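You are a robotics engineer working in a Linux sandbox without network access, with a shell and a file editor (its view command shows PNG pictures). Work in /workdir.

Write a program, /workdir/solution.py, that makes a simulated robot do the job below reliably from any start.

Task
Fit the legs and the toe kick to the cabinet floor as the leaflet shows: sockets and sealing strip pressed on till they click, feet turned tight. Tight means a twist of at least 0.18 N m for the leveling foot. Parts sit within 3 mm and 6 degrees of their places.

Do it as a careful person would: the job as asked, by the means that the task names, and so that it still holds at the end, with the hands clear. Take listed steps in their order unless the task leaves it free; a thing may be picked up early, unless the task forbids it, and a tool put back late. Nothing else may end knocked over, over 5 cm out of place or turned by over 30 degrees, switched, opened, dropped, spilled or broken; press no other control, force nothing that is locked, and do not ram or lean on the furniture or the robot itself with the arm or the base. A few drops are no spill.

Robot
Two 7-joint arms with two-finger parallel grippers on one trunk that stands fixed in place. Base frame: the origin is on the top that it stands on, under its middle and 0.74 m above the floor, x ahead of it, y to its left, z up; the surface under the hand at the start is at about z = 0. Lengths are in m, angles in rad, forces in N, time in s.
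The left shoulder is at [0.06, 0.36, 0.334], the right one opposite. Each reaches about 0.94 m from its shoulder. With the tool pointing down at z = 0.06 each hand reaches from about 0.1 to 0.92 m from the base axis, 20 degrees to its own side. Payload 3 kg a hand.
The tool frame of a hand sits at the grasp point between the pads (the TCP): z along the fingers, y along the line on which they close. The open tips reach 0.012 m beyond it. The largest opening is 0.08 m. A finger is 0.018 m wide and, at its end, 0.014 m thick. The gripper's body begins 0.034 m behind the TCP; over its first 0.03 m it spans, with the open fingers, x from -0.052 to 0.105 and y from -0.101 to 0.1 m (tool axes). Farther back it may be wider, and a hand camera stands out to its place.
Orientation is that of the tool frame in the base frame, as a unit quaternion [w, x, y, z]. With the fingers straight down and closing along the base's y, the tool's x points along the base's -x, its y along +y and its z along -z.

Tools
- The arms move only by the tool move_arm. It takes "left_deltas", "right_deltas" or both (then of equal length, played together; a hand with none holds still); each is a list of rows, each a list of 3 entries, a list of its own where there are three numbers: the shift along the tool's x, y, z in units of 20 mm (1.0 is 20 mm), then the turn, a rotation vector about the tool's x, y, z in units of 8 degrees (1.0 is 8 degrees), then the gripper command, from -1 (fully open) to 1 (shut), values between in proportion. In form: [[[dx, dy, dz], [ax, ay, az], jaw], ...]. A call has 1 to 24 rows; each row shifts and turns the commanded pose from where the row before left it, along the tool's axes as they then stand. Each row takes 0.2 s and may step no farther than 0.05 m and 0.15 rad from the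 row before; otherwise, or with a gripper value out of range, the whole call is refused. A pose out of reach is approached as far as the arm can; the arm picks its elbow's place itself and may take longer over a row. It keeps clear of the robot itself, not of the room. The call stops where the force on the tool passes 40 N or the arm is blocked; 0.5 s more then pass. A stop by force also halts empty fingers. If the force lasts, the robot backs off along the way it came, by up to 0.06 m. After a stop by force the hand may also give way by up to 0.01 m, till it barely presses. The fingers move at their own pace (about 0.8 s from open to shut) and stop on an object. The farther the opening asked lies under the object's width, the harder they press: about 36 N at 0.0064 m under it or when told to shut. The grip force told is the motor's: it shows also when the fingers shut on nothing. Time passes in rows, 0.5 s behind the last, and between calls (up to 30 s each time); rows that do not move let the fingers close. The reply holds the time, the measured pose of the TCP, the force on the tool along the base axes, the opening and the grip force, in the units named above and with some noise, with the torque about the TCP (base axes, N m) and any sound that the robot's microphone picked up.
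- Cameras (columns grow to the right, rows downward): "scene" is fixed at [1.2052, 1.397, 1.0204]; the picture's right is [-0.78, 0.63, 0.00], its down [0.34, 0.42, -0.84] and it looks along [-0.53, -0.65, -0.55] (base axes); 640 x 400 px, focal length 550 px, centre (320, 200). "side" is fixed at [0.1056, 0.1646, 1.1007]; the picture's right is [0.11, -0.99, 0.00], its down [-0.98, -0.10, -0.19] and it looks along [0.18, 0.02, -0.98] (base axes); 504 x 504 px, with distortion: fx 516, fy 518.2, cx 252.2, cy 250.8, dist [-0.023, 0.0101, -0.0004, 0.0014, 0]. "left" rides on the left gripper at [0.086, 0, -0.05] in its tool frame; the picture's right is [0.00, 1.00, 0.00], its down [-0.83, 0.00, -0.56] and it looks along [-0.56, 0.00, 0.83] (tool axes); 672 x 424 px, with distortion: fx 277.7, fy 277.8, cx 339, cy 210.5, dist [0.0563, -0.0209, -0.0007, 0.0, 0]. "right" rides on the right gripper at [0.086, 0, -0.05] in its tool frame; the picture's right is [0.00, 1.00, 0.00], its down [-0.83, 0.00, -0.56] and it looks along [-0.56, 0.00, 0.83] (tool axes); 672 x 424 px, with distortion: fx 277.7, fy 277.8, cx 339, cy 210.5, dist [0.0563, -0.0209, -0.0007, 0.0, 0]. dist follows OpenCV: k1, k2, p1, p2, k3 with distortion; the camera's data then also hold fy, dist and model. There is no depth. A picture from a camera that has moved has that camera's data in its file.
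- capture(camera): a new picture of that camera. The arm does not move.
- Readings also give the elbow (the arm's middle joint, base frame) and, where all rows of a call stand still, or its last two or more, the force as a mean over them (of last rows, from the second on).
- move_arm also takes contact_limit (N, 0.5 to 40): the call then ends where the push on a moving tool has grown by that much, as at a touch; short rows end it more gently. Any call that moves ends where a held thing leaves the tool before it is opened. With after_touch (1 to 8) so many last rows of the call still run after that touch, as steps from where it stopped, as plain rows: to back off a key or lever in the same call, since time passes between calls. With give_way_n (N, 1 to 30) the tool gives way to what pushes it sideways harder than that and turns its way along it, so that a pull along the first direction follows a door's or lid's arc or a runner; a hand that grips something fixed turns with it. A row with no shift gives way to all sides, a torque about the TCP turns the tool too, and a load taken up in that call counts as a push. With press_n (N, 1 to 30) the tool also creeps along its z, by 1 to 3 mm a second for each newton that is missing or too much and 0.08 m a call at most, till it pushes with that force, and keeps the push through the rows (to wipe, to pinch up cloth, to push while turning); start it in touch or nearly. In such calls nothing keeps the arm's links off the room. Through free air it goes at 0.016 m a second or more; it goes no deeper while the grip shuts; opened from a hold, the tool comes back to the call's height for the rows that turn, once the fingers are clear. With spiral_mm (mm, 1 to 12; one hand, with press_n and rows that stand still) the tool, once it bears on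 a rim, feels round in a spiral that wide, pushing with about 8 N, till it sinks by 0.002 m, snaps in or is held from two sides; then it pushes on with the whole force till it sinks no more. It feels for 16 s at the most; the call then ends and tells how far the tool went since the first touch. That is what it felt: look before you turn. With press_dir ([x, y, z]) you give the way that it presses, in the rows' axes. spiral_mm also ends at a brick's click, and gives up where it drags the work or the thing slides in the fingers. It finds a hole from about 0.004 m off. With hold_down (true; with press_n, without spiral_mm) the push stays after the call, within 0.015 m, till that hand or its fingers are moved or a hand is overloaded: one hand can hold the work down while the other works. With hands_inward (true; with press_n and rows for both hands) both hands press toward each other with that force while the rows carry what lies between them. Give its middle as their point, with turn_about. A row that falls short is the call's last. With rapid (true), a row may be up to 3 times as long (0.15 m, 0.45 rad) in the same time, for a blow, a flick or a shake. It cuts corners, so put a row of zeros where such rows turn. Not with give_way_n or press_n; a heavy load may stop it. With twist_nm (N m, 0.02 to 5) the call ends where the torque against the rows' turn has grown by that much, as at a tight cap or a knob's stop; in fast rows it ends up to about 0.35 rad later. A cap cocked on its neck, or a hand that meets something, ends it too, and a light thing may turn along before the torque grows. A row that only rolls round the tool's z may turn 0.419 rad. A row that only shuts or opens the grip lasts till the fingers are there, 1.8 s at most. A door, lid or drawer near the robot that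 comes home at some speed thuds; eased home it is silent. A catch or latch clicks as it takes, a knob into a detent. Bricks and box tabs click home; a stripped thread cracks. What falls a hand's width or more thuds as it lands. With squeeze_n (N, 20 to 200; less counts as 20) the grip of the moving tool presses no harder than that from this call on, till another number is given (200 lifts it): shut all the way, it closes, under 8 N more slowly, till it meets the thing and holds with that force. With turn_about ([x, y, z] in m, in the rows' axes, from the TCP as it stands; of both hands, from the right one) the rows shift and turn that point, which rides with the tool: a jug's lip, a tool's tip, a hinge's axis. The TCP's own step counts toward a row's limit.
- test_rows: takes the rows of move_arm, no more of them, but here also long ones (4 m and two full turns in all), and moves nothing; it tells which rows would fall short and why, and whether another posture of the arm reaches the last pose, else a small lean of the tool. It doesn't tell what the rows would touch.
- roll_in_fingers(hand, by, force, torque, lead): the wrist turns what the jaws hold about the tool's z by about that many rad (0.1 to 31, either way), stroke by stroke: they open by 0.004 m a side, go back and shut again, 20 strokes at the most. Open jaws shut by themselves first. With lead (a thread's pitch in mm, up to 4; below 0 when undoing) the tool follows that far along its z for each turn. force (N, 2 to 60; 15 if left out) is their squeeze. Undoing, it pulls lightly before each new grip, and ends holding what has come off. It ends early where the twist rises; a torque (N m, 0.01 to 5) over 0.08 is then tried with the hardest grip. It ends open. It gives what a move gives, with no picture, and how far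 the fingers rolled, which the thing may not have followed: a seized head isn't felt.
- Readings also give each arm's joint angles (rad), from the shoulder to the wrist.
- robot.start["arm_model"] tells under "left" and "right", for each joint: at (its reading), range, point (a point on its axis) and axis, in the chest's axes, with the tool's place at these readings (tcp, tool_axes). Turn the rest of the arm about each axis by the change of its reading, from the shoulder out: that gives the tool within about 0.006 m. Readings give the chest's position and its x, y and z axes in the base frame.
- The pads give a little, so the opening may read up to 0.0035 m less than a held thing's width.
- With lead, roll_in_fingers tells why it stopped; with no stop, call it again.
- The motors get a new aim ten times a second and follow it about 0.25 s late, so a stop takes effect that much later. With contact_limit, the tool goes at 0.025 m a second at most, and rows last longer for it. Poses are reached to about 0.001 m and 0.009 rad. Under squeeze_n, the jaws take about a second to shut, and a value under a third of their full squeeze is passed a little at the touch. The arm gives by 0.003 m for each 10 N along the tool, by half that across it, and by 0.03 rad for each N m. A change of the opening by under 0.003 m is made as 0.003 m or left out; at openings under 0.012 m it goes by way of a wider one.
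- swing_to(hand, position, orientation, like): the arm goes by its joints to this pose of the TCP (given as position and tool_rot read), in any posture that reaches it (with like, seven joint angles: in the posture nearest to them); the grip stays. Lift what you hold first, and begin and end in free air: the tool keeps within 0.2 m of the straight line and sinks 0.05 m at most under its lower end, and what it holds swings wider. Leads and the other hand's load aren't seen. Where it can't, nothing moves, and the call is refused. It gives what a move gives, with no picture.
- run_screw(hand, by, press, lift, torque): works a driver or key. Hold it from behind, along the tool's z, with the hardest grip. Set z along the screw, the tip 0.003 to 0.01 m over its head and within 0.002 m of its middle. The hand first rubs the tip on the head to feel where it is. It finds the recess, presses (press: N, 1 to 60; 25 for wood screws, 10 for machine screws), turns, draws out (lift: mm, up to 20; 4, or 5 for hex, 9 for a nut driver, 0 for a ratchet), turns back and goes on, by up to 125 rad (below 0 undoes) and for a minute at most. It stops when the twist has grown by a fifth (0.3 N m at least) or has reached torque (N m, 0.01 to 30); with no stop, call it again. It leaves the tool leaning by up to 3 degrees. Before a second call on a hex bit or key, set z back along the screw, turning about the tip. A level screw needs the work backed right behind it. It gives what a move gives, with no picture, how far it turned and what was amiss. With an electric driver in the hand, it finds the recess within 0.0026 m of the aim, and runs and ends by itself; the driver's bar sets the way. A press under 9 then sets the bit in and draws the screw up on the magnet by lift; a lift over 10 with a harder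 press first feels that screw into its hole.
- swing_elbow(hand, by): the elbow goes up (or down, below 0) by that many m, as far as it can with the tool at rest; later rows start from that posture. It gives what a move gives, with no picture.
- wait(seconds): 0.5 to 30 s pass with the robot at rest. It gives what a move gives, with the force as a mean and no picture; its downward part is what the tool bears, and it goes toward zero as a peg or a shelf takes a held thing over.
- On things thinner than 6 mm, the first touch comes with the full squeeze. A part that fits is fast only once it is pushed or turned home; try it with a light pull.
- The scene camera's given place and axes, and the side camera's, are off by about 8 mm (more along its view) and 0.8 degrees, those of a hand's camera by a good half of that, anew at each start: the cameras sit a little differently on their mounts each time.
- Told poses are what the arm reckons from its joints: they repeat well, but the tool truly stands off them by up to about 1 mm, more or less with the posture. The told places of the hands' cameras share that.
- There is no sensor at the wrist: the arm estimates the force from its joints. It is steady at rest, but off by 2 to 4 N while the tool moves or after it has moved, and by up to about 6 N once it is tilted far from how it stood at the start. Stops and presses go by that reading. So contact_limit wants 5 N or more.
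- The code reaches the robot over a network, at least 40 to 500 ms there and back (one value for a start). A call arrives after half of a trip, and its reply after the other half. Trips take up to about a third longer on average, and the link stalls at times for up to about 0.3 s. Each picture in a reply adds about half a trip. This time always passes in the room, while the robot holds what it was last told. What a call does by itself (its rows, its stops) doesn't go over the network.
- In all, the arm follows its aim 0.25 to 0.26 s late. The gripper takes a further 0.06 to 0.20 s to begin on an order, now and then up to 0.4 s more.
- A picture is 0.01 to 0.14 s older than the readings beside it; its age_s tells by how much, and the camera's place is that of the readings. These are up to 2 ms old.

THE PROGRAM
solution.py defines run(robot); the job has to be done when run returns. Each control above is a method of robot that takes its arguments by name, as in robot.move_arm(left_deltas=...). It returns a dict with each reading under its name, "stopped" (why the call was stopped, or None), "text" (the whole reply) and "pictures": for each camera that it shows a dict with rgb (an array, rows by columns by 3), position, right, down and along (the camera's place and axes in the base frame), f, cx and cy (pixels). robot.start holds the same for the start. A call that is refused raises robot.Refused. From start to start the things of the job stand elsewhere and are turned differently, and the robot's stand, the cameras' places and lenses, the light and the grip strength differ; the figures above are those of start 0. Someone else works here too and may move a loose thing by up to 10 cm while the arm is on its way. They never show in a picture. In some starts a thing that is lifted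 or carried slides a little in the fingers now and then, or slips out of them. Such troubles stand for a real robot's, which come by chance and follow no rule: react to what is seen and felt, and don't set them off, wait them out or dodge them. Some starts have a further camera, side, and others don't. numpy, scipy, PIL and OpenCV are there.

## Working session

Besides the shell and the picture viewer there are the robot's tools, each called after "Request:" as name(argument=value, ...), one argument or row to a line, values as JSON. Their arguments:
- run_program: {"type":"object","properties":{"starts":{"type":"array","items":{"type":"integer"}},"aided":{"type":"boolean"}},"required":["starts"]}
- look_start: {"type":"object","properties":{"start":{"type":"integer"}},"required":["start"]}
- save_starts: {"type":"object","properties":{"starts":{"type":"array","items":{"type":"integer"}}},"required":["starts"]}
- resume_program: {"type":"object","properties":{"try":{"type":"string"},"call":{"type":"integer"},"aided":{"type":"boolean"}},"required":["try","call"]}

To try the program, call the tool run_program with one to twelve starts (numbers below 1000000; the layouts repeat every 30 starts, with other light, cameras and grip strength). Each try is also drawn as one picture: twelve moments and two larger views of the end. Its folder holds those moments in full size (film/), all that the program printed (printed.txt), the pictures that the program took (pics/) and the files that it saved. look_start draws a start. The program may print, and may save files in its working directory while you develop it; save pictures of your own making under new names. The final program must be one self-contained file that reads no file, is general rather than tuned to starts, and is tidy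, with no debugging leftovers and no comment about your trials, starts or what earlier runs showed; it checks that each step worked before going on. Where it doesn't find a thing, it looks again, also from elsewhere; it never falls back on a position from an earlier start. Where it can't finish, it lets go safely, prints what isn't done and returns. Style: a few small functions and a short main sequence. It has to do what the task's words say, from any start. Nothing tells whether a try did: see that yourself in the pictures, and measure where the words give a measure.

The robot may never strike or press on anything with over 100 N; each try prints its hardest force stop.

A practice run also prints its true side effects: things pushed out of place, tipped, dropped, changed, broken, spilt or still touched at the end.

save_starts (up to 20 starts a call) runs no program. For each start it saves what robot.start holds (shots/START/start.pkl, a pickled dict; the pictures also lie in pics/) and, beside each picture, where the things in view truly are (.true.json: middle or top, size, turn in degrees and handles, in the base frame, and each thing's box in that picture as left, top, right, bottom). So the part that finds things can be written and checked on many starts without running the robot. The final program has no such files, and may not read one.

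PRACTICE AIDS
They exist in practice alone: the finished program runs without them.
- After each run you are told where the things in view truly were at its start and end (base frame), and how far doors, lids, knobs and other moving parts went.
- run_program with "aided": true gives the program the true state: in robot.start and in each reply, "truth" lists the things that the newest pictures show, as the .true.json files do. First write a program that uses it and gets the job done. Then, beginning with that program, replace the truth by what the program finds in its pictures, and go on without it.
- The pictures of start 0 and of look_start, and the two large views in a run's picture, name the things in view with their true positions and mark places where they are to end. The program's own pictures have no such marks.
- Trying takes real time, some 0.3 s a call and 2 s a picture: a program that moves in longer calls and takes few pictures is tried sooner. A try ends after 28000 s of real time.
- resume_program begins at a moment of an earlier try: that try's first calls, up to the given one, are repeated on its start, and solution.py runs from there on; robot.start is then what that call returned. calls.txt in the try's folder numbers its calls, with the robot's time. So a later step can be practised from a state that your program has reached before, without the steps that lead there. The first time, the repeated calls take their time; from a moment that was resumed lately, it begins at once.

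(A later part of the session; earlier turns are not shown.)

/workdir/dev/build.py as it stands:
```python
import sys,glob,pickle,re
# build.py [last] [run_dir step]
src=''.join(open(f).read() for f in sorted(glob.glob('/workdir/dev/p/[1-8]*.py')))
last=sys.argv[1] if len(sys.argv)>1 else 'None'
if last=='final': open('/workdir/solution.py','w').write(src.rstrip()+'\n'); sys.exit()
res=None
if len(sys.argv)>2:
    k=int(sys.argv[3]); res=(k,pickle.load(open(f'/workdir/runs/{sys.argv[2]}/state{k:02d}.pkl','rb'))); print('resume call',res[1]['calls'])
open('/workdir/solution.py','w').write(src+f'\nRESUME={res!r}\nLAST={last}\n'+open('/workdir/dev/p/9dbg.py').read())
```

```bash
cd /workdir/dev; cat p/4job.py
```

```text
# ---- Finding things ----

FLOOR_VIEWS = {"left": [((0, -1.5, 0), 0.26, 0, 25), ((0, 1.5, 0), 0.24, 0, 0), ((-1, 0, 0), 0.28, 60, 20), ((0, 1, 0), 0.28, -60, 20),
                        ((1, 0, 0), 0.27, -100, 0), ((1, 0, 0), 0.27, 80, 0)],
               "right": [((0, 1.5, 0), 0.26, 0, 25), ((0, -1.5, 0), 0.24, 30, 0), ((1, 0, 0), 0.28, 90, 0), ((0, -1, 0), 0.28, -40, 20),
                         ((-1, 1, 0), 0.27, 170, 0), ((-1, 0, 0), 0.27, 80, -20)]}
LOOKOUTS = {"left": [((0.35, 0.45, 0), 0.38, 0, 22), ((0.52, 0.55, 0), 0.4, 0, 10), ((0.25, 0.58, 0), 0.32, 50, 25), ((0.42, 0.6, 0), 0.34, -60, 20)],
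            "right": [((0.38, -0.08, 0), 0.36, 0, 15), ((0.38, -0.17, 0), 0.32, 90, 20), ((0.38, -0.14, 0), 0.32, -70, 20)]}
OVERVIEWS = [((0.4, 0.2, 0), 0.42, 0, 20), ((0.3, 0.15, 0), 0.4, 70, 25), ((0.4, 0.15, 0), 0.4, 180, 15)]
CLEARINGS = [(0, 0, 0), (0, 0.09, 0), (0, -0.09, 0), (-0.07, 0, 0), (0.07, 0, 0)]
STOCK = {"left": {SOCKET: 4, TUBE: 4, CLIP: 2, GRILLE: 1}, "right": {FOOT: 4, KICK: 1, STRIP: 1}}


def find_floor(arm):
    """Finds the leaflet and the cabinet floor, and from the floor's holes how the hand's camera sits on its mount."""
    for point, yaw in (((0.42, 0.2, 0), 0), ((0.35, 0.3, 0), 40), ((0.35, 0.05, 0), -40)):
        wide = arm.view(point, 0.46, yaw, 15)
        stands = [Thing(STAND, pose) for pose in sightings(LEAFLET, [wide], (0.6, 0.15, 0), 0.3, (0, 1, 2))[:1]]
        wide.covers += stands
        floors = [pose.at(HOLES.rest) for pose in sightings(HOLES, [wide], UP * HOLES.rest + point, 0.25, (0, 1, 2), 0.75)
                  if len(wide.outline(HOLES, pose)) > 0.8 * len(HOLES.points)]
        if stands and floors:
            break
    else:
        raise Trouble("the leaflet and the cabinet floor are not to be seen")
    arm.scene[:] = [thing for thing in arm.scene if thing.part not in (STAND, BOARD)] + stands
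    pictures = [wide] + [arm.view(floors[0](np.array(point) * 0.06), *view) for point, *view in FLOOR_VIEWS[arm.side]]

    def views(numbers):
        for picture in pictures:
            picture.eye = picture.tool @ arm.mount.nudged(numbers[:6])
        return [(picture, floors[0].nudged([*numbers[6:8], 0, 0, 0, numbers[8]])) for picture in pictures]
    numbers, share = settle(HOLES, views, 9, reaches=(12, 9, 7, 5, 3, 2, 1.5))
    if share < 0.8:
        raise Trouble("the views of the cabinet floor do not agree")
    arm.floor, arm.mount = views(numbers)[0][1], arm.mount.nudged(numbers[:6])
    arm.scene.append(Thing(BOARD, arm.floor))
    stands[0].pose, _ = fit(LEAFLET, pictures, stands[0].pose.at(0), reaches=(12, 8, 5, 3, 2))


def missing(arm):
    return [part for part, number in STOCK[arm.side].items() if sum(thing.part is part for thing in arm.scene) < number]


def channels_first(kick, pictures):
    """The toe kick's pose with its y on the side of the channels, which show as light marks on the dark face."""
    face = np.array([(x * side, 6, z) for x in range(80, 120, 2) for side in (-1, 1) for z in range(30, 65, 5)]) / 1000

    def marked(pose):
        shades = [sample(picture.rgb, picture.pixels(pose(face))[None]).mean(2) for picture in pictures if pose.inverse()(picture.eye.place)[1] > 0.025]
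        return max((shade.std() / shade.mean() for shade in shades), default=0.15)
    return max((kick, kick @ upright(yaw=180)), key=marked)


def inspect(arm, point):
    """Looks from all sides whether a missing part lies near a point, and enters it in the scene."""
    arm.grip(0.08)
    outlooks = [(point, 0.22, yaw, -15) for yaw in range(0, 360, 60)]
    pictures = [arm.view(*outlook, hues=True) for outlook in outlooks if arm.posture(arm.outlook(*outlook))[1] > 0.1]
    near = [thing for thing in arm.scene if thing.distance(point) < 0.12]
    for picture in pictures:
        picture.covers += near
    for part in missing(arm) if pictures else ():
        pose, share = lying(part, pictures, point, near)
        if share > 0.5:
            arm.scene.append(Thing(part, pose, fallen=True))
            return


def survey(arm):
    """Looks over the arm's side of the table and enters the loose parts in the scene; looks farther while some are missing."""
    arm.grip(0.08)
    for turn in (0, 30, -30):
        pictures = [arm.view(point, distance, yaw + turn, lean) for point, distance, yaw, lean in LOOKOUTS[arm.side]]
        arm.scene[:] = [thing for thing in arm.scene if thing.fitted or thing.part not in STOCK[arm.side]]
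        for part in STOCK[arm.side]:
            for pose in sightings(part, pictures, (0.4, 0.5 if arm.side == "left" else -0.1, part.rest), 0.3):
                if part in missing(arm) and all(Thing(part, pose).gap(thing) > -0.003 for thing in arm.scene if thing.part.grips):
                    arm.scene.append(Thing(part, channels_first(pose, pictures) if part is KICK else pose))
        if missing(arm):
            for point in strays(pictures + [arm.view(*outlook) for outlook in OVERVIEWS], arm.scene)[:2]:
                if missing(arm):
                    inspect(arm, point)
        if not missing(arm):
            return


def loose(arm, part):
    return [thing for thing in arm.scene if thing.part is part and not thing.fitted]


def fitted(arm, part, near):
    return min((thing for thing in arm.scene if thing.part is part and thing.fitted), key=lambda thing: thing.pose.away(near))


# ---- Taking and placing ----

def ease(arm, pose, opening, but):
    """How well the hand can come down to a pose: above 1 with room to spare, below 0 not at all."""
    free = arm.clearance([pose], opening, but) + 0.001 if abs(pose.axes[2, 1]) < 0.18 else -1
    if free <= 0:
        return free
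    room = min(min(room, 1.9 - abs(joints[4])) for joints, room in (arm.posture(pose + UP * rise) for rise in (0, 0.12)))
    return min(1, free / 0.003, room / 0.1) * (1 + min(free, 0.015) + min(room, 0.8) / 50)


def plan(arm, thing, goal):
    """Yields ways to take a thing to a goal: their ease, the thing, the grip, its pose in the tool's frame and at the goal."""
    turns = [upright(yaw=yaw) for yaw in thing.part.likes]
    for grip, width, opening in thing.part.grips:
        taking, start = max(((ease(arm, thing.pose @ turn @ grip, opening, thing), thing.pose @ turn) for turn in turns), key=lambda pair: pair[0])
        if taking > 0:
            square = facing(grip.place, 0) if thing.part is GRILLE else grip
            placing, end = max(((ease(arm, goal @ turn @ square, width + 0.01, thing), goal @ turn) for turn in turns), key=lambda pair: pair[0])
            yield min(taking, placing), thing, (start @ grip, width, opening), square.inverse(), end
            if min(taking, placing) > 1:
                return


def size_up(arm):
    find_floor(arm)
    survey(arm)
    arm.scene += [Thing(RACK, Pose(thing.pose.at(0).place, arm.floor.axes)) for part in (SOCKET, TUBE, FOOT) if part in STOCK[arm.side]
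                  for thing in loose(arm, part)]


def pick_up(arm, thing, tool, width, opening):
    arm.scene.remove(thing)
    arm.grip(opening)
    arm.travel(tool + UP * 0.07 + heading(tool.yaw) * 0.02)
    pose, share = fit(thing.part, [arm.look(thing.fallen)], thing.pose, frame=upright(thing.pose.place))
    if share < 0.35 or pose.away(thing.pose) > 0.006:
        raise Trouble(f"the {thing.part.name} is no longer where it was")
    tool = pose @ thing.pose.inverse() @ tool
    arm.move(tool + UP * 0.05)
    arm.move(tool, step=0.008, contact_limit=10)
    arm.grip(0)
    if abs(arm.opening - width + 0.001) > 0.003:
        arm.grip(opening)
        raise Trouble(f"the fingers did not close on the {thing.part.name}")
    arm.held, thing.pose = thing, arm.pose @ arm.grasp
    arm.move(arm.aim + UP * 0.03, step=0.008)


def holds(thing):
    """Yields the tool's poses in which level jaws close across a fallen thing, and the width that they hold."""
    axis = thing.pose.axes[:, 2]
    pads = np.array(list(itertools.product((-0.004, 0.004), np.arange(-0.05, 0.05, 0.0005), (-0.004, 0.002, 0.008))))
    points = [solid.middle for solid in thing.part.solids] + [thing.part.grips[0][0].place]
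    for point, turn, lean in itertools.product(points, range(0, 360, 30), (-35, -25, -15, 0, 15, 30, 45, 60)):
        tool = facing(thing.pose(point), math.degrees(math.atan2(axis[1], axis[0])) + turn, lean) @ Pose((0, 0, -0.004))
        held = pads[thing.distance(tool(pads)) < 0, 1]
        if abs(tool.axes[:, 1] @ axis) < 0.15 and len(held) and 0.015 < np.ptp(held) < 0.065:
            tool = tool @ Pose((0, (held.min() + held.max()) / 2, 0))
            if Thing(hand(round(np.ptp(held) + 0.003, 3)), tool).gap(thing) > 0:
                yield tool, np.ptp(held)


def rightings(arm, thing):
    """Yields ways to take a fallen thing and lay it on the cabinet floor: those first that leave it more upright and let it fall less."""
    options = []
    for tool, width in holds(thing):
        if ease(arm, tool, width + 0.012, thing) > 0.5:
            for lean in range(-45, 76, 15):
                down = facing((0, 0, 0), (90 if arm.side == "left" else -90) + 180 * (lean < 0), lean)
                laid = Thing(thing.part, down @ tool.inverse() @ thing.pose)
                height = max(0.001 - laid.room(), 0.004 - Thing(hand(0.08), down).room())
                options.append((laid.pose.tilt + 2000 * (height + laid.room()), tool, width, down + UP * height))
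    for _, tool, width, down in sorted(options, key=lambda option: option[0]):
        for place, turn in itertools.product(CLEARINGS, (0, 30, -30, 60, -60)):
            end = arm.floor @ upright(place, turn) @ down
            if ease(arm, end, 0.08, thing) > 1:
                yield tool, width, end


def turn_over(arm, thing):
    """Lays a fallen thing down again, nearer to upright."""
    for tool, width, end in itertools.islice(rightings(arm, thing), 1):
        arm.grasp = tool.inverse() @ thing.pose
        try:
            pick_up(arm, thing, tool, width, width + 0.012)
            arm.travel(end + UP * 0.04)
            arm.move(end, step=0.008)
        finally:
            arm.grip(0.08)
            arm.held = None
        arm.move(end + UP * 0.08, step=0.01)
        return inspect(arm, end.at(0.03).place)
    raise Trouble(f"the fallen {thing.part.name} lies where it cannot be taken")


def fetch(arm, part, goal):
    """Takes a loose part, a fallen one first, unless the hand holds it already; gives the pose in which it is to reach its goal."""
    for _ in range(5):
        if arm.held:
            return arm.goal
        if missing(arm):
            survey(arm)
        fallen = [thing for thing in loose(arm, part) if thing.fallen][:1]
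        things = fallen or sorted(loose(arm, part), key=lambda thing: -thing.pose.place[0])[:2]
        plans = [option for thing in things for option in plan(arm, thing, goal)]
        if plans:
            _, thing, grip, arm.grasp, arm.goal = max(plans, key=lambda option: min(option[0], 1))
            pick_up(arm, thing, *grip)
        elif things:
            turn_over(arm, things[0])
        else:
            break
    raise Trouble(f"no {part.name} lies where it can be taken")


def check_grasp(arm, picture):
    """Finds how the held thing has slid or tipped in the fingers."""
    part, expected, pads = arm.held.part, arm.pose @ arm.grasp, upright(arm.pose.place, arm.pose.yaw)
    shifts = (1, 2) if part in (STRIP, TUBE) else (0, 1, 2)
    level = max((fit(part, [picture], expected + UP * slide, shifts, pads, reaches=(5, 3, 2, 2)) for slide in (0, -0.003, -0.006, 0.003)),
                key=lambda found: found[1] - 15 * found[0].away(expected))
    tipped = [fit(part, [picture], pose, (*shifts, 4), pads, reaches=(12, 8, 5, 3, 2, 2)) for pose in (expected, level[0])]
    pose, share = max([level, *((pose, share - 0.1) for pose, share in tipped)], key=lambda found: found[1])
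    if share < 0.35:
        raise Trouble(f"the {part.name} is not in the fingers as it should be")
    arm.grasp = arm.pose.inverse() @ pose


def offer(arm, goal, aside, target=None):
    """Brings the held thing near its goal and looks where the target really is; later tries aim a little beside it."""
    arm.travel(goal @ arm.grasp.inverse() + aside)
    picture = arm.look()
    check_grasp(arm, picture)
    if target:
        seen, share = fit(target.part, [picture], target.pose)
        if share < 0.3:
            raise Trouble(f"the {target.part.name} is not to be seen")
        goal = seen @ target.pose.inverse() @ goal
    return goal + next(arm.held.nudges)


def let_go(arm, goal, spare=0.014):
    """Leaves the held thing at its goal."""
    arm.grip(min(0.08, arm.opening + spare))
    arm.scene.append(Thing(arm.held.part, goal, fitted=True))
    arm.held = None
    arm.move(arm.aim + UP * 0.05, step=0.01)


def insert(arm, goal, target, depth):
    """Leads the held round part into the mouth of its target, which lies so far above its goal."""
    goal = offer(arm, goal, UP * (depth + 0.035) + heading((goal @ arm.grasp.inverse()).yaw) * 0.035, target)
    tool = goal @ arm.grasp.inverse()
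    arm.move(tool + UP * (depth + 0.02))
    arm.move(tool + UP * (depth + 0.003), step=0.008, contact_limit=15)
    if arm.sink(tool + UP * depth, step=0.003) > -0.002:
        arm.feel()
        tool = arm.aim.at(tool.z)
    return tool @ arm.grasp, tool


# ---- The job's steps ----

def fit_socket(arm, leg):
    hole = Thing(HOLE, arm.floor @ leg)
    goal, tool = insert(arm, fetch(arm, SOCKET, hole.pose), hole, 0.012)
    if not arm.press(tool):
        raise Trouble("the socket did not click")
    let_go(arm, goal)


def fit_tube(arm, leg):
    socket = fitted(arm, SOCKET, arm.floor @ leg)
    goal, tool = insert(arm, fetch(arm, TUBE, socket.pose + UP * 0.005), socket, 0.022)
    if arm.sink(tool, lag=0.004) > 0.008:
        raise Trouble("the tube did not go down")
    let_go(arm, goal)


def fit_clip(arm, leg):
    tube = fitted(arm, TUBE, arm.floor @ leg)
    goal, tool = insert(arm, fetch(arm, CLIP, Pose(tube.pose(UP * 0.027), arm.floor.axes)), tube, 0.048)
    if arm.sink(tool) > 0.005:
        raise Trouble("the clip did not go down")
    let_go(arm, goal, 0.01)


def set_foot(arm, leg):
    tube = Thing(TUBE, (arm.floor @ leg) + UP * 0.005)
    goal, tool = insert(arm, fetch(arm, FOOT, tube.pose + UP * 0.07), tube, 0.005)
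    if arm.sink(tool, step=0.003) > 0.003:
        raise Trouble("the foot did not enter the tube")
    let_go(arm, goal)


def run_down(arm, leg):
    """Screws a foot down with the fingertips on its face."""
    foot, axis = fitted(arm, FOOT, arm.floor @ leg), arm.floor @ leg
    top = facing(axis(UP * 0.124), axis.yaw)
    arm.grip(0.026)
    arm.travel(top + UP * 0.02)
    for _ in range(10):
        arm.roll(arm.aim.yaw - top.yaw - 230)
        arm.move(facing(top.place, top.yaw + 230) + UP * 0.008)
        arm.move(arm.aim + UP * -0.011, step=0.004)
        arm.roll(220, press_n=12)
        sunk, top = top.z - arm.pose.z, top.at(arm.pose.z)
        arm.move(arm.aim + UP * 0.015)
        arm.aim = arm.pose
        if top.z < axis.z + 0.114 and sunk < 0.001:
            foot.pose = axis + UP * 0.063
            return
    raise Trouble("the foot does not go down")


def twist(holder, turner, start):
    """Turns the foot's head, stroke by stroke, till the hand that holds the tube feels that it is tight."""
    holder.grip(0)
    for _ in range(8):
        turner.grip(0)
        if abs(holder.opening - 0.027) > 0.003 or abs(turner.opening - 0.053) > 0.003:
            raise Trouble("the hands did not close on the tube and the foot")
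        slack = turner.reply[f"{holder.side}_torque"][2]
        for turn in range(8, 48, 8):
            turner.move(facing(start.place, start.yaw - turn, -15))
            if slack - turner.reply[f"{holder.side}_torque"][2] > 0.45:
                return
        turner.grip(0.07)
        turner.move(start)
    raise Trouble("the foot does not get tight")


def tighten(turner, holder, leg):
    """One hand holds the tube from the side while the other turns the foot from above."""
    yaw = holder.floor.yaw + (112 if leg in FRONT_LEGS else 68 if leg.place[1] < 0 else 75)
    out, tube = heading(yaw), facing(holder.floor(leg(UP * 0.062)), yaw, 88)
    head = facing(turner.floor(leg(UP * 0.097)), yaw + (35 if leg is LEGS[3] else 20), -15)
    ways = {holder: [holder.floor @ facing((-0.083, 0.465, 0.2), 130, 88), tube + UP * 0.12 + out * 0.033, tube + out * 0.015, tube + out * 0.003],
            turner: [Pose(turner.floor((-0.04, -0.2, 0.23)), head.axes), head + UP * 0.075 + out * -0.06, head + UP * 0.025 + out * -0.006, head]}
    for arm in (turner, holder):
        arm.grip(0.07)
        arm.travel(ways[arm][0])
    trail = []
    try:
        for arm, way in ways.items():
            for last, pose in itertools.pairwise(way):
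                trail.append((arm, last))
                arm.move(pose, step=0.03 if pose is not way[-1] else 0.005)
        twist(holder, turner, head)
    finally:
        turner.grip(0.07)
        holder.grip(0.07)
        for arm, pose in reversed(trail):
            arm.move(pose)
        holder.park()


def square_clip(arm, leg):
    """Pinches the clip's head so that it points straight ahead."""
    head = arm.floor @ leg @ facing((0.04, 0, 0.046), 0, 30)
    arm.grip(0.04)
    arm.travel(head + arm.floor.axes @ (0.045, 0, 0.07))
    arm.move(head, step=0.01, contact_limit=10)
    arm.grip(0)
    width = arm.opening
    arm.grip(0.04)
    arm.move(head + arm.floor.axes @ (0.045, 0, 0.07))
    if abs(width - 0.016) > 0.003:
        raise Trouble("the clip's head is not where it should be")


def locate(arm, part, goal):
    """Looks from above where exactly a part of the front stands."""
    arm.grip(0.08)
    pictures = [arm.view(goal.at(0.11).place, 0.22, yaw, 25) for yaw in (180, 155)]
    pose, share = max((fit(part, pictures, goal @ Pose((slide, 0, 0))) for slide in (0, -0.004, 0.004)), key=lambda found: found[1])
    if share < 0.35 or pose.away(goal) > 0.007:
        raise Trouble(f"the {part.name} is not in its place")
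    return pose


def check_kick(arm):
    fitted(arm, KICK, arm.floor).pose = locate(arm, KICK, arm.floor @ KICK_PLACE)


def fit_kick(arm):
    ahead = arm.floor.axes[:, 0]
    goal = offer(arm, fetch(arm, KICK, arm.floor @ KICK_PLACE + ahead * -0.0017), UP * 0.13)
    tool = goal @ arm.grasp.inverse()
    arm.move(tool + UP * 0.11 + ahead * 0.004)
    arm.move(tool + UP * 0.042 + ahead * 0.004, step=0.008, contact_limit=10)
    arm.move(tool + UP * 0.042, step=0.002)
    if arm.sink(tool) > 0.008:
        raise Trouble("the toe kick did not go down")
    let_go(arm, goal + ahead * 0.0017, 0.005)


def hook(arm, goal, corner, moves):
    """Leads a corner of the held thing along steps of (outward, up, tilt), counted from where it is to end."""
    side = math.copysign(1, corner[0])
    for out, up, tilt in moves:
        pivot = goal @ Pose(corner) @ upright((out * side, 0, up), lean=tilt * side)
        arm.move(pivot @ Pose(corner).inverse() @ arm.grasp.inverse(), step=0.003 if arm.aim.away(pivot) < 0.02 else 0.008)
        if arm.pose.z - arm.aim.z > 0.002:
            raise Trouble(f"the {arm.held.part.name} caught on an edge")


def fit_grille(arm):
    kick = fitted(arm, KICK, arm.floor)
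    goal = offer(arm, fetch(arm, GRILLE, kick.pose + UP * 0.041), UP * 0.085 + arm.floor.axes[:, 0] * -0.035, kick)
    hook(arm, goal, (-0.0645, 0, 0.006), [(-0.002, 0.07, 3), (-0.002, 0.054, 3), (-0.002, 0.046, 3), (-0.002, 0.041, 3), (0.0015, 0.041, 3),
                                          (0.0015, 0.039, 0), (0, 0.033, 0)])
    if arm.sink(goal @ arm.grasp.inverse()) > 0.004:
        raise Trouble("the grille did not go down")
    let_go(arm, goal, 0.008)


def fit_strip(arm):
    kick = fitted(arm, KICK, arm.floor)
    goal = offer(arm, fetch(arm, STRIP, kick.pose + UP * 0.084), UP * 0.045)
    hook(arm, goal, (-0.153, 0, 0), [(0.002, 0.03, 2), (0.002, 0.016, 2), (0.002, 0.008, 2), (0.002, 0.005, 2), (-0.0015, 0.005, 2),
                                     (-0.0015, 0.005, 0), (0, 0.003, 0)])
    if not arm.press(goal @ arm.grasp.inverse()):
        raise Trouble("the sealing strip did not click")
    let_go(arm, goal, 0.006)


def centre_kick(arm):
    """Slides the toe kick by its strip till it stands in the middle."""
    goal = arm.floor @ KICK_PLACE + UP * 0.084
    grip, width, _ = STRIP.grips[0]
    for margin in (0.001, 0.0015, 0.002, 0.0025):
        pose = locate(arm, STRIP, goal)
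        off = goal.inverse()(pose.place)[0]
        if abs(off) < margin:
            return
        arm.grip(width + 0.008)
        arm.travel(pose @ grip + UP * 0.03)
        arm.move(pose @ grip, step=0.008, contact_limit=10)
        arm.grip(0)
        arm.move(pose @ Pose((-off, 0, 0)) @ grip, step=0.002)
        arm.grip(width + 0.008)
        arm.move(arm.aim + UP * 0.03)
    raise Trouble("the toe kick does not stay in the middle")
```

```bash
cd /workdir/dev; cat p/5run.py; cat p/9dbg.py; cat ed.py lp.py
```

```text
# ---- The job ----

def attempt(arms, step, arm, *details):
    """Does a step with the other arm out of the way; after trouble, frees the hand and tries again."""
    for _ in range(7):
        try:
            for other in arms:
                if other is not arm:
                    other.park()
            step(arm, *details)
            return True
        except (Trouble, arm.robot.Refused) as trouble:
            print(f"{step.__name__}: {trouble}")
        with contextlib.suppress(Trouble):
            arm.move(arm.aim + UP * 0.05, step=0.01)
        if arm.opening < 0.005:
            arm.held = None
    return False


def withdraw(arm):
    """Sets down what the hand still holds where it was taken from, and takes the hand away."""
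    with contextlib.suppress(Trouble):
        if arm.held:
            tool = arm.held.pose @ arm.grasp.inverse()
            arm.travel(tool + UP * 0.06)
            arm.sink(tool)
            let_go(arm, arm.held.pose, 0.01)
        arm.park()


def steps(left, right):
    return [(size_up, right), (size_up, left),
            *((fit_socket, left, leg) for leg in LEGS),
            *((fit_tube, left, leg) for leg in LEGS),
            *((fit_clip, left, leg) for leg in FRONT_LEGS),
            *(step for leg in LEGS for step in ((set_foot, right, leg), (run_down, right, leg), (tighten, right, left, leg))),
            *((square_clip, left, leg) for leg in FRONT_LEGS),
            (fit_kick, right), (check_kick, right), (fit_grille, left), (check_kick, right), (fit_strip, right), (centre_kick, right)]


def run(robot):
    scene = []
    arms = Arm(robot, "left", scene), Arm(robot, "right", scene)
    todo = steps(*arms)
    while todo and attempt(arms, *todo[0]):
        del todo[0]
    for arm in arms:
        withdraw(arm)
    print("Not done: " + ", ".join(step.__name__ for step, *_ in todo) if todo else "All parts are fitted.")
import pickle, time, traceback, builtins
def print(*a, loud=False):
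    s = ' '.join(map(str, a)); open('log.txt', 'a').write(s + '\n')
    if loud or s.startswith(('FAILED', 'DONE', 'AGAIN')) or s.split(': ')[0] == D['step']: builtins.print(s[:130 if s[0].islower() else 700])
np.set_printoptions(precision=1, suppress=True, linewidth=200)
D = dict(n=0, calls=0, truth=None, step='')
PARTS = {p.name: p for p in list(globals().values()) if isinstance(p, Part) and p is not LEAFLET}
NAME = {'socket': 'leg socket', 'tube': 'leg tube', 'clip': 'toe kick clip', 'foot': 'leveling foot', 'toe kick': 'toe kick', 'grille': 'vent grille', 'sealing strip': 'sealing strip'}
def ps(p): return '%s %.1f t%.1f' % (p.place * 1000, p.yaw, np.degrees(np.arccos(min(1, abs(p.axes[2, 2])))))
def tp(p): return None if p is None else (p.place.tolist(), p.axes.tolist())
def pt(t): return None if t is None else Pose(t[0], np.array(t[1]))
def near(name, place):
    T = [t for t in D['truth'] or [] if t['name'] == NAME.get(name)]
    if not T: return ''
    t = min(T, key=lambda t: np.linalg.norm(np.array(t['centre']) - place)); return 'TRUE %s y%s t%s z%s' % (t['centre'], t['yaw'], t['tilt'], t['foot_top_z'])
class Spy:
    def __init__(s, r): s.r = r; s.start = r.start; s.Refused = r.Refused
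    def __getattr__(s, name):
        def call(**k):
            D['calls'] += 1
            try: r = getattr(s.r, name)(**k)
            except s.r.Refused as e: print('    REFUSED', name, str(e)[:150]); raise
            if name == 'capture': D['shot'] = r['pictures'][k['camera']]; D['truth'] = r.get('truth')
            else:
                extra = [l[:200] for l in r['text'].split('\n') if not l.startswith(('left_', 'right_', 'chest', 'clock', 'left joints', 'right joints', 'stops so far'))]
                if extra or r['stopped']: print('    #%d' % D['calls'], name, extra or r['stopped'])
            return r
        return call
def wrap(owner, name, after):
    f = owner[name] if isinstance(owner, dict) else getattr(owner, name)
    def g(*a, **k):
        r = f(*a, **k); after(r, *a, **k); return r
    g.__name__ = name
    owner.__setitem__(name, g) if isinstance(owner, dict) else setattr(owner, name, g)
def saw(p, arm):
    D['n'] += 1; s = dict(D['shot']); s['rgb'] = cv2.imencode('.png', s['rgb'])[1].tobytes()
    s.update(tp=arm.pose.place, tR=arm.pose.axes, o=arm.opening, truth=D['truth'], mount=tp(arm.mount), held=arm.held and arm.held.part.name, grasp=tp(arm.grasp), step=D['step'])
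    pickle.dump(s, open('p%03d.pkl' % D['n'], 'wb'))
wrap(Arm, 'look', saw)
import sys
def fitted_(r, part, pictures, pose, *a, **k):
    who = sys._getframe(2).f_code.co_name
    if who not in ('sightings', '<listcomp>', '<genexpr>', 'check_grasp'):
        d = pose.inverse() @ r[0]; print('   p%d' % D['n'], who, part.name, '%.2f' % r[1], 'd', (r[0].place - pose.place) * 1000, np.degrees(turn_of(d.axes)), '->', ps(r[0]), near(part.name, r[0].place))
wrap(globals(), 'fit', fitted_)
_cg = check_grasp
def check_grasp(arm, picture):
    was = arm.pose @ arm.grasp; _cg(arm, picture); now = arm.pose @ arm.grasp
    print('   p%d held' % D['n'], arm.held.part.name, '%.2f' % fit(arm.held.part, [picture], now, (1,), reaches=(2,))[1], 'd', (now.place - was.place) * 1000, np.degrees(turn_of((was.inverse() @ now).axes)), '->', ps(now), near(arm.held.part.name, now.place))
_pick = pick_up
def pick_up(arm, th, tool, w, o):
    g = arm.goal @ arm.grasp.inverse(); print('   pick', ps(tool), 'w', w, 'ease %.2f' % ease(arm, tool, o, None), 'to %.0f ease %.2f' % (g.yaw, ease(arm, g, w + 0.01, None))); _pick(arm, th, tool, w, o)
wrap(globals(), 'find_floor', lambda r, arm: print('   floor', ps(arm.floor), arm.mount.place * 1000))
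wrap(globals(), 'survey', lambda r, arm: [print('   ', t.part.name, ps(t.pose), near(t.part.name, t.pose.place)) for t in arm.scene if t.part in STOCK[arm.side] and t.part in (CLIP, GRILLE, KICK, STRIP) and not t.fitted] + [print('   ', {q.name: len(loose(arm, q)) for q in STOCK[arm.side]})])
wrap(globals(), 'twist', lambda r, h, t, s: print('    twist %.0f' % (s.yaw - t.pose.yaw), t.reply[h.side + '_torque']))
wrap(globals(), 'square_clip', lambda r, a, leg: print('    leaflet clearance %.1f' % (1000 * min(Thing(hand(0.04), a.aim).gap(t) for t in a.scene if t.part is STAND))))
for n in ('sink', 'press'): wrap(Arm, n, lambda r, arm, pose, n=n, **k: print('   ', n, r if n == 'press' else '%.1f' % (r * 1000), 'off', (arm.pose.place - pose.place) * 1000, 'f', np.array(arm.reply[arm.side + '_contact_force'])))
wrap(Arm, 'grip', lambda r, arm, w: w == 0 and print('    grip %.1f' % (arm.opening * 1000), arm.reply[arm.side + '_finger_force']))
def state(L, R):
    return dict(scene=[(t.part.name, tp(t.pose), t.fitted) for t in L.scene], calls=D['calls'], n=D['n'], model=L.robot.start['arm_model'],
                arms=[(a.jaw, tp(a.mount), tp(a.floor), tp(a.aim)) for a in (L, R)])
def run(robot):
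    first = 0; scene = []
    if RESUME:
        first, S = RESUME; robot.start.update(robot.wait(seconds=0.5)); robot.start['pictures'] = {s: dict(position=[0, 0, 0], right=[1, 0, 0], down=[0, 1, 0], along=[0, 0, 1]) for s in ('left', 'right')}; robot.start['arm_model'] = S['model']; D['calls'] = S['calls'] + 1; D['n'] = S['n']
        for n, p, f in S['scene']: scene.append(Thing(PARTS[n], pt(p))); scene[-1].fitted = f
    robot = Spy(robot); L, R = Arm(robot, 'left', scene), Arm(robot, 'right', scene)
    if RESUME:
        for a, (j, m, f, aim) in zip((L, R), S['arms']): a.jaw, a.mount, a.floor, a.aim = j, pt(m), pt(f), pt(aim)
    t0 = time.time(); c0 = time.process_time()
    for i, (step, *args) in list(enumerate(steps(L, R)))[first:LAST]:
        pickle.dump(state(L, R), open('state%02d.pkl' % i, 'wb')); D['step'] = step.__name__
        print('STEP', i, step.__name__, 'call', D['calls'], 'real %.0f cpu %.0f' % (time.time() - t0, time.process_time() - c0))
        try: ok = attempt((L, R), step, *args)
        except Exception as e: print('FAILED', traceback.format_exc()[-600:]); ok = False
        if not ok:
            print('FAILED', i, step.__name__)
            for a in (L, R): a.look(); print(ps(a.pose), a.opening, a.reply[a.side + '_joint angles'])
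            break
    if LAST is None or not ok:
        for a in (L, R): withdraw(a)
    if ok: print('DONE real %.0f' % (time.time() - t0))
import glob
def sub(a,b,n=1):
    hit=0
    for f in glob.glob('/workdir/dev/p/*.py'):
        s=open(f).read(); c=s.count(a)
        if c: open(f,'w').write(s.replace(a,b)); hit+=c
    if hit!=n and n: print('!! %d matches:'%hit,a[:80])
def func(name,text,indent=''):
    import re
    for f in glob.glob('/workdir/dev/p/[1-8]*.py'):
        s=open(f).read(); m=re.search(r'^%sdef %s\(.*?(?=^\n+%s(?:\S)|^\n+\S|\Z)'%(indent,name,indent),s,re.S|re.M)
        if m: open(f,'w').write(s[:m.start()]+text.strip('\n')+'\n'+s[m.end():]); return
    print('!! no',name)
import pickle,glob,time,sys
exec(''.join(open(f).read() for f in sorted(glob.glob('/workdir/dev/p/[1-8]*.py'))))
np.set_printoptions(precision=2,suppress=True,linewidth=200)
PARTS={p.name:p for p in list(globals().values()) if isinstance(p,Part)}
def load(f): return pickle.load(open(f,'rb'))
def pt(t): return None if t is None else Pose(t[0],np.array(t[1]))
def ps(p): return '%s %.1f t%.1f' % (p.place * 1000, p.yaw, np.degrees(np.arccos(min(1, abs(p.axes[2, 2])))))
def pic(run,n,mount=None):
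    h=load(glob.glob(f'/workdir/runs/{run}*/p{n:03d}.pkl')[0]); h['rgb']=cv2.imdecode(np.frombuffer(h['rgb'],np.uint8),1); T=Pose(h['tp'],h['tR'])
    held=h['held'] and Thing(PARTS[h['held']],T@pt(h['grasp']))
    p=Picture(h,T,pt(h['mount']) if mount is None else mount,[Thing(hand(h['o'],False),T)]+([held] if held else []),held and held.part,False); p.truth=h['truth']; p.raw=h['rgb']; p.tool=T; p.h=h; return p
_s=open('/workdir/dev/ld.py').read(); exec(_s[_s.index('def draw'):_s.index('NAME=')])
def full(p,items=(),sc=1): return draw(p,items,sc,2000)
class Rb: pass
def restore(run,k):
    S=load(f'/workdir/runs/{run}/state{k:02d}.pkl'); rb=Rb(); rb.start=load('/workdir/shots/0/start.pkl'); scene=[]
    for n,p,f in S['scene']: scene.append(Thing(STAND if n=='leaflet' else PARTS[n],pt(p))); scene[-1].fitted=f
    A=[Arm(rb,s,scene) for s in ('left','right')]
    for a,(j,m,f,aim) in zip(A,S['arms']): a.jaw,a.mount,a.floor,a.aim=j,pt(m),pt(f),pt(aim)
    return A
```

```bash
cd /workdir/dev; python3 build.py final; wc /workdir/solution.py; cat exp1.py; cat fall.py; cat held.py
```

```text
  993  6393 50199 /workdir/solution.py

import os, random
_steps = steps
def drop(arm, part, k):
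    rnd = random.Random(str(arm.floor.place) + str(k))
    leg = arm.floor @ rnd.choice(LEGS)
    goal = {KICK: arm.floor @ KICK_PLACE, GRILLE: arm.floor @ KICK_PLACE + UP * 0.041, STRIP: arm.floor @ KICK_PLACE + UP * 0.084, CLIP: arm.floor @ FRONT_LEGS[0] + UP * 0.03, FOOT: leg + UP * 0.07}.get(part, leg)
    goal = fetch(arm, part, goal); tool = goal @ arm.grasp.inverse()
    z = {KICK: 0.24, GRILLE: 0.18, STRIP: 0.16}.get(part, 0.16)
    if rnd.random() < 0.25: z = arm.aim.z + rnd.uniform(0.01, 0.06); arm.move(arm.aim.at(z)); way = UP * 0.02
    else:
        arm.move(arm.aim.at(z)); f = rnd.uniform(0.1, 0.85); j = [arm.posture(p.at(z))[0] for p in (arm.aim, tool)]
        mid = j[0] * (1 - f) + j[1] * f; arm.travel(arm.forward(mid)[0].at(z))
        way = tool.at(z).place - arm.aim.place; way = way / np.linalg.norm(way) * rnd.uniform(0.0, 0.04)
    rows = [[(way @ arm.aim.axes / 0.02).tolist(), [0, 0, 0], arm.jaw if i < 0 else -1] for i in range(3)]
    print('DROP', part.name, ps(arm.pose @ arm.grasp), way * 1000)
    arm.held = None; arm.jaw = -1
    with contextlib.suppress(Trouble): arm.play(rows, None)
    arm.move(arm.aim.at(max(arm.aim.z, 0.16)))
    STOCK[arm.side][part] -= 1
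def gaze(arm):
    arm.grip(0.08)
    for y in (0.58, 0.38, 0.18, -0.02) if arm.side == 'left' else (0.25, 0.05, -0.15):
        for x, yaw, lean in ((0.27, 0, 25), (0.45, 0, 15), (0.36, 70, 25), (0.36, -60, 25)):
            with contextlib.suppress(Trouble): arm.view((x, y, 0), 0.34, yaw, lean)
    print('GAZED', D['n'])
def steps(L, R):
    builtins.print(os.getcwd())
    key = round(float(L.robot.start['left_position'][0]), 3)
    if key in SPIRAL:
        rnd = random.Random(key); old = Thing.__init__
        def init(self, *a, **k):
            old(self, *a, **k); self.nudges = itertools.cycle([heading(rnd.uniform(0, 360)) * rnd.uniform(0.0015, 0.0035), 0])
        Thing.__init__ = init
        S = _steps(L, R); return S[:12] + [s for s in S[12:] if s[0] is set_foot]
    return [(size_up, R), (size_up, L), *((drop, L, p, i) for i, p in enumerate((SOCKET, TUBE, CLIP, SOCKET, TUBE, CLIP, GRILLE))), *((drop, R, p, i) for i, p in enumerate((FOOT, FOOT, STRIP, KICK))), (gaze, L), (gaze, R)]
wrap(Arm, 'feel', lambda r, arm: print('    feel', ps(arm.pose), arm.reply['stopped']))
exec(open('/tmp/held.py').read())
NAME={'socket':'leg socket','tube':'leg tube','clip':'toe kick clip','foot':'leveling foot','toe kick':'toe kick','grille':'vent grille','sealing strip':'sealing strip'}
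def data(s,side):
    fs=sorted(glob.glob(f'/workdir/runs/066_start{s}/p*.pkl')); N=len(fs)
    L,R=restore(f'066_start{s}/',13)
    P=[pic_(f'066_start{s}/',n) for n in (range(N-27,N-11) if side=='left' else range(N-11,N+1))]
    for p in P: p.covers+=[t for t in L.scene if t.part is STAND]
    T={}
    for p in P:
        for t in p.truth: T[t['name'],tuple(t['centre'])]=t
    return (L if side=='left' else R),P,list(T.values())
def centre(part,pose): return pose((part.points.min(0)+part.points.max(0))/2)
def match(part,pose,T):
    t=min((t for t in T if t['name']==NAME[part.name]),key=lambda t:np.linalg.norm(centre(part,pose)-t['centre']))
    return t,np.linalg.norm(centre(part,pose)-t['centre'])*1000
exec(open('/workdir/dev/lp.py').read())
import re,os
def helds(part,pat='06[3-9]*',first=True):
    for f in sorted(glob.glob(f'/workdir/runs/{pat}/log.txt')):
        run=f.split('/')[-2]; L=open(f).read().split('\n')
        for i,l in enumerate(L):
            if f'pick_up {part}' in l and 'grip' in L[i+1] and part in L[i+2] and '<genexpr>' in L[i+2]:
                n=int(re.search(r'p(\d+)',L[i+2]).group(1)); yield run+'/',n
def pic2(run,n): return pic(run.rstrip('/')+'/../'+run.rstrip('/'),n) if False else pic_(run,n)
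def pic_(run,n):
    h=load(f'/workdir/runs/{run}p{n:03d}.pkl'); h['rgb']=cv2.imdecode(np.frombuffer(h['rgb'],np.uint8),1); T=Pose(h['tp'],h['tR'])
    held=h['held'] and Thing(PARTS[h['held']],T@pt(h['grasp']))
    p=Picture(h,T,pt(h['mount']),[Thing(hand(h['o'],False),T)]+([held] if held else []),held and held.part,False); p.truth=h['truth']; p.raw=h['rgb']; p.h=h; return p
```

Request:
run_program(
  starts=[15,35,41,4],
)

```text
start 15: the program ran to its end; ended at 410 s after 231 calls; force stops 0; side effects: plinth leg2 is still touched; picture: runs/067_start15/film.png
truly, at the start (base frame, m): leg tube middle [0.26, 0.54, 0.038], turned 0.0 degrees; leg tube middle [0.325, 0.54, 0.038], turned 0.0 degrees; leg tube middle [0.39, 0.54, 0.038], turned 0.0 degrees; leg tube middle [0.455, 0.54, 0.038], turned 0.0 degrees; toe kick clip middle [0.316, 0.599, 0.012], turned -75.0 degrees; toe kick clip middle [0.398, 0.605, 0.012], turned -79.0 degrees; toe kick middle [0.38, -0.146, 0.046], turned -180.0 degrees; vent grille middle [0.56, 0.57, 0.025], turned 29.0 degrees; leg socket middle [0.26, 0.46, 0.023], turned 0.0 degrees; leveling foot middle [0.255, -0.06, 0.022], turned 0.0 degrees; leg socket middle [0.325, 0.46, 0.023], turned 0.0 degrees; leveling foot middle [0.332, -0.06, 0.022], turned 0.0 degrees; leg socket middle [0.39, 0.46, 0.023], turned 0.0 degrees; leveling foot middle [0.409, -0.06, 0.022], turned 0.0 degrees; leg socket middle [0.455, 0.46, 0.023], turned 0.0 degrees; leveling foot middle [0.486, -0.06, 0.022], turned 0.0 degrees
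truly, at the end (base frame, m): leg tube middle [0.26, 0.54, 0.038], turned 0.0 degrees; leg tube middle [0.325, 0.54, 0.038], turned 0.0 degrees; leg tube middle [0.341, 0.349, 0.112], turned -46.0 degrees; leg tube middle [0.423, 0.095, 0.061], turned -37.0 degrees; toe kick clip middle [0.316, 0.599, 0.012], turned -75.0 degrees; toe kick clip middle [0.398, 0.605, 0.012], turned -79.0 degrees; toe kick middle [0.38, -0.146, 0.046], turned -180.0 degrees; vent grille middle [0.56, 0.57, 0.025], turned 29.0 degrees; leg socket middle [0.263, 0.295, 0.026], turned -67.0 degrees; leveling foot middle [0.255, -0.06, 0.022], turned 0.0 degrees; leg socket middle [0.423, 0.295, 0.026], turned 45.0 degrees; leveling foot middle [0.332, -0.06, 0.022], turned 0.0 degrees; leg socket middle [0.263, 0.095, 0.026], turned -38.0 degrees; leveling foot middle [0.409, -0.06, 0.022], turned 0.0 degrees; leg socket middle [0.423, 0.095, 0.026], turned -135.0 degrees; leveling foot middle [0.486, -0.06, 0.022], turned 0.0 degrees
fit_socket: the left arm stopped: out of reach
fit_socket: the left arm stopped: out of reach
fit_socket: the left arm stopped: out of reach
fit_socket: the left arm stopped: out of reach
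fit_tube: the left arm stopped: out of reach
fit_tube: the left arm stopped: out of reach
fit_tube: the left arm stopped: out of reach
fit_tube: the left arm stopped: out of reach
fit_tube: the left arm stopped: out of reach
fit_tube: the left arm stopped: out of reach
fit_tube: the left arm stopped: out of reach
Not done: fit_tube, fit_tube, fit_tube, fit_clip, fit_clip, set_foot, run_down, tighten, set_foot, run_down, tighten, set_foot, run_down, tighten, set_foot, run_down, tighten, square_clip, square_clip, fit_kick, check_kick, fit_grille, check_kick, fit_strip, centre_kick

start 35: the program ran to its end; ended at 290 s after 131 calls; force stops 0; side effects: none; picture: runs/067_start35/film.png
truly, at the start (base frame, m): leg tube middle [0.26, 0.54, 0.038], turned 0.0 degrees; leg tube middle [0.325, 0.54, 0.038], turned 0.0 degrees; leg tube middle [0.39, 0.54, 0.038], turned 0.0 degrees; leg tube middle [0.455, 0.54, 0.038], turned 0.0 degrees; toe kick clip middle [0.213, 0.595, 0.012], turned -84.0 degrees; toe kick clip middle [0.373, 0.612, 0.012], turned -122.0 degrees; toe kick middle [0.38, -0.146, 0.046], turned -180.0 degrees; vent grille middle [0.534, 0.635, 0.025], turned -3.0 degrees; leg socket middle [0.26, 0.46, 0.023], turned 0.0 degrees; leveling foot middle [0.255, -0.06, 0.022], turned 0.0 degrees; leg socket middle [0.325, 0.46, 0.023], turned 0.0 degrees; leveling foot middle [0.332, -0.06, 0.022], turned 0.0 degrees; leg socket middle [0.39, 0.46, 0.023], turned 0.0 degrees; leveling foot middle [0.409, -0.06, 0.022], turned 0.0 degrees; leg socket middle [0.455, 0.46, 0.023], turned 0.0 degrees; leveling foot middle [0.486, -0.06, 0.022], turned 0.0 degrees
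truly, at the end (base frame, m): leg tube middle [0.26, 0.54, 0.038], turned 0.0 degrees; leg tube middle [0.325, 0.54, 0.038], turned 0.0 degrees; leg tube middle [0.39, 0.54, 0.038], turned 0.0 degrees; leg tube middle [0.455, 0.54, 0.038], turned 0.0 degrees; toe kick clip middle [0.213, 0.595, 0.012], turned -84.0 degrees; toe kick clip middle [0.373, 0.612, 0.012], turned -122.0 degrees; toe kick middle [0.38, -0.146, 0.046], turned -180.0 degrees; vent grille middle [0.534, 0.635, 0.025], turned -3.0 degrees; leg socket middle [0.26, 0.46, 0.023], turned 0.0 degrees; leveling foot middle [0.255, -0.06, 0.022], turned 0.0 degrees; leg socket middle [0.325, 0.46, 0.023], turned 0.0 degrees; leveling foot middle [0.332, -0.06, 0.022], turned 0.0 degrees; leg socket middle [0.323, 0.142, 0.038], turned 29.0 degrees; leveling foot middle [0.409, -0.06, 0.022], turned 0.0 degrees; leg socket middle [0.423, 0.095, 0.026], turned 9.0 degrees; leveling foot middle [0.486, -0.06, 0.022], turned 0.0 degrees
fit_socket: the left arm stopped: stopped in row 4 (left hand): the held thing left the tool; the commanded pose is now the measured one
fit_socket: the left arm stopped: out of reach
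fit_socket: the left arm stopped: out of reach
fit_socket: the left arm stopped: out of reach
fit_socket: the left arm stopped: out of reach
fit_socket: the left arm stopped: out of reach
fit_socket: the left arm stopped: out of reach
fit_socket: the left arm stopped: out of reach
Not done: fit_socket, fit_socket, fit_socket, fit_tube, fit_tube, fit_tube, fit_tube, fit_clip, fit_clip, set_foot, run_down, tighten, set_foot, run_down, tighten, set_foot, run_down, tighten, set_foot, run_down, tighten, square_clip, square_clip, fit_kick, check_kick, fit_grille, check_kick, fit_strip, centre_kick

start 41: the program ran to its end; ended at 255 s after 134 calls; force stops 0; side effects: none; picture: runs/067_start41/film.png
truly, at the start (base frame, m): leg tube middle [0.26, 0.54, 0.038], turned 0.0 degrees; leg tube middle [0.325, 0.54, 0.038], turned 0.0 degrees; leg tube middle [0.39, 0.54, 0.038], turned 0.0 degrees; leg tube middle [0.455, 0.54, 0.038], turned 0.0 degrees; toe kick clip middle [0.307, 0.627, 0.012], turned -102.0 degrees; toe kick clip middle [0.5, 0.6, 0.012], turned -62.0 degrees; toe kick middle [0.38, -0.146, 0.046], turned -180.0 degrees; vent grille middle [0.617, 0.571, 0.025], turned -27.0 degrees; leg socket middle [0.26, 0.46, 0.023], turned 0.0 degrees; leveling foot middle [0.255, -0.06, 0.022], turned 0.0 degrees; leg socket middle [0.325, 0.46, 0.023], turned 0.0 degrees; leveling foot middle [0.332, -0.06, 0.022], turned 0.0 degrees; leg socket middle [0.39, 0.46, 0.023], turned 0.0 degrees; leveling foot middle [0.409, -0.06, 0.022], turned 0.0 degrees; leg socket middle [0.455, 0.46, 0.023], turned 0.0 degrees; leveling foot middle [0.486, -0.06, 0.022], turned 0.0 degrees
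truly, at the end (base frame, m): leg tube middle [0.26, 0.54, 0.038], turned 0.0 degrees; leg tube middle [0.325, 0.54, 0.038], turned 0.0 degrees; leg tube middle [0.39, 0.54, 0.038], turned 0.0 degrees; leg tube middle [0.455, 0.54, 0.038], turned 0.0 degrees; toe kick clip middle [0.307, 0.627, 0.012], turned -102.0 degrees; toe kick clip middle [0.5, 0.6, 0.012], turned -62.0 degrees; toe kick middle [0.38, -0.146, 0.046], turned -180.0 degrees; vent grille middle [0.617, 0.571, 0.025], turned -27.0 degrees; leg socket middle [0.26, 0.46, 0.023], turned 0.0 degrees; leveling foot middle [0.255, -0.06, 0.022], turned 0.0 degrees; leg socket middle [0.325, 0.46, 0.023], turned 0.0 degrees; leveling foot middle [0.332, -0.06, 0.022], turned 0.0 degrees; leg socket middle [0.39, 0.46, 0.023], turned 0.0 degrees; leveling foot middle [0.409, -0.06, 0.022], turned 0.0 degrees; leg socket middle [0.423, 0.095, 0.026], turned -105.0 degrees; leveling foot middle [0.486, -0.06, 0.022], turned 0.0 degrees
fit_socket: the left arm stopped: out of reach
fit_socket: the left arm stopped: out of reach
fit_socket: the left arm stopped: out of reach
fit_socket: the left arm stopped: out of reach
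fit_socket: the left arm stopped: out of reach
fit_socket: the left arm stopped: out of reach
fit_socket: the left arm stopped: out of reach
Not done: fit_socket, fit_socket, fit_socket, fit_tube, fit_tube, fit_tube, fit_tube, fit_clip, fit_clip, set_foot, run_down, tighten, set_foot, run_down, tighten, set_foot, run_down, tighten, set_foot, run_down, tighten, square_clip, square_clip, fit_kick, check_kick, fit_grille, check_kick, fit_strip, centre_kick

start 4: the program ran to its end; ended at 3474 s after 1233 calls; force stops 0; side effects: none; picture: runs/067_start4/film.png
truly, at the start (base frame, m): leg tube middle [0.26, 0.54, 0.038], turned 0.0 degrees; leg tube middle [0.325, 0.54, 0.038], turned 0.0 degrees; leg tube middle [0.39, 0.54, 0.038], turned 0.0 degrees; leg tube middle [0.455, 0.54, 0.038], turned 0.0 degrees; toe kick clip middle [0.295, 0.623, 0.012], turned -106.0 degrees; toe kick clip middle [0.378, 0.613, 0.012], turned -86.0 degrees; toe kick middle [0.38, -0.146, 0.046], turned -180.0 degrees; vent grille middle [0.553, 0.575, 0.025], turned -21.0 degrees; leg socket middle [0.26, 0.46, 0.023], turned 0.0 degrees; leveling foot middle [0.255, -0.06, 0.022], turned 0.0 degrees; leg socket middle [0.325, 0.46, 0.023], turned 0.0 degrees; leveling foot middle [0.332, -0.06, 0.022], turned 0.0 degrees; leg socket middle [0.39, 0.46, 0.023], turned 0.0 degrees; leveling foot middle [0.409, -0.06, 0.022], turned 0.0 degrees; leg socket middle [0.455, 0.46, 0.023], turned 0.0 degrees; leveling foot middle [0.486, -0.06, 0.022], turned 0.0 degrees
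truly, at the end (base frame, m): leg tube middle [0.26, 0.54, 0.038], turned 0.0 degrees; leg tube middle [0.325, 0.54, 0.038], turned 0.0 degrees; leg tube middle [0.39, 0.54, 0.038], turned 0.0 degrees; leg tube middle [0.455, 0.54, 0.038], turned 0.0 degrees; toe kick clip middle [0.295, 0.623, 0.012], turned -106.0 degrees; toe kick clip middle [0.378, 0.613, 0.012], turned -86.0 degrees; toe kick middle [0.38, -0.146, 0.046], turned -180.0 degrees; vent grille middle [0.553, 0.575, 0.025], turned -21.0 degrees; leg socket middle [0.423, 0.295, 0.027], turned -60.0 degrees; leveling foot middle [0.255, -0.06, 0.022], turned 0.0 degrees; leg socket middle [0.263, 0.095, 0.026], turned 0.0 degrees; leveling foot middle [0.332, -0.06, 0.022], turned 0.0 degrees; leg socket middle [0.423, 0.095, 0.026], turned -83.0 degrees; leveling foot middle [0.409, -0.06, 0.022], turned 0.0 degrees; leg socket middle [0.454, 0.367, 0.027], turned 4.0 degrees; leveling foot middle [0.486, -0.06, 0.022], turned 0.0 degrees
fit_socket: the left arm stopped: stopped in row 4 (left hand): the held thing left the tool; the commanded pose is now the measured one
fit_socket: no socket lies where it can be taken
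fit_socket: no socket lies where it can be taken
fit_socket: no socket lies where it can be taken
fit_socket: no socket lies where it can be taken
fit_socket: no socket lies where it can be taken
fit_socket: no socket lies where it can be taken
fit_socket: no socket lies where it can be taken
Not done: fit_socket, fit_tube, fit_tube, fit_tube, fit_tube, fit_clip, fit_clip, set_foot, run_down, tighten, set_foot, run_down, tighten, set_foot, run_down, tighten, set_foot, run_down, tighten, square_clip, square_clip, fit_kick, check_kick, fit_grille, check_kick, fit_strip, centre_kick
```

```bash
cd /workdir/runs/067_start41; ls; sed -n 60,100p calls.txt | cut -c1-260
```

```text
calls.txt
film
film.png
pics
printed.txt
solution.py
60 146.7 s swing_to
61 148.2 s swing_to
62 149.0 s move_arm
63 149.1 s capture
64 150.4 s move_arm
65 151.7 s move_arm
66 152.5 s move_arm
67 153.3 s move_arm
68 154.1 s move_arm
69 154.9 s move_arm
70 155.7 s move_arm
71 156.4 s move_arm
72 157.2 s move_arm
73 158.0 s move_arm
74 159.2 s move_arm
75 161.0 s move_arm
76 173.8 s move_arm
77 175.3 s move_arm
78 178.0 s swing_to
79 179.0 s move_arm
80 179.1 s capture
81 179.9 s move_arm
82 182.5 s move_arm
83 183.7 s move_arm
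84 185.1 s move_arm
85 186.8 s move_arm
86 193.8 s move_arm
87 198.4 s move_arm
88 200.2 s move_arm
89 202.1 s move_arm
90 203.2 s move_arm
91 205.0 s move_arm
92 206.4 s move_arm
93 208.2 s move_arm
94 209.6 s move_arm
95 211.2 s move_arm
96 212.5 s move_arm
97 214.3 s move_arm
98 215.6 s move_arm
99 217.2 s move_arm
100 218.5 s move_arm
```

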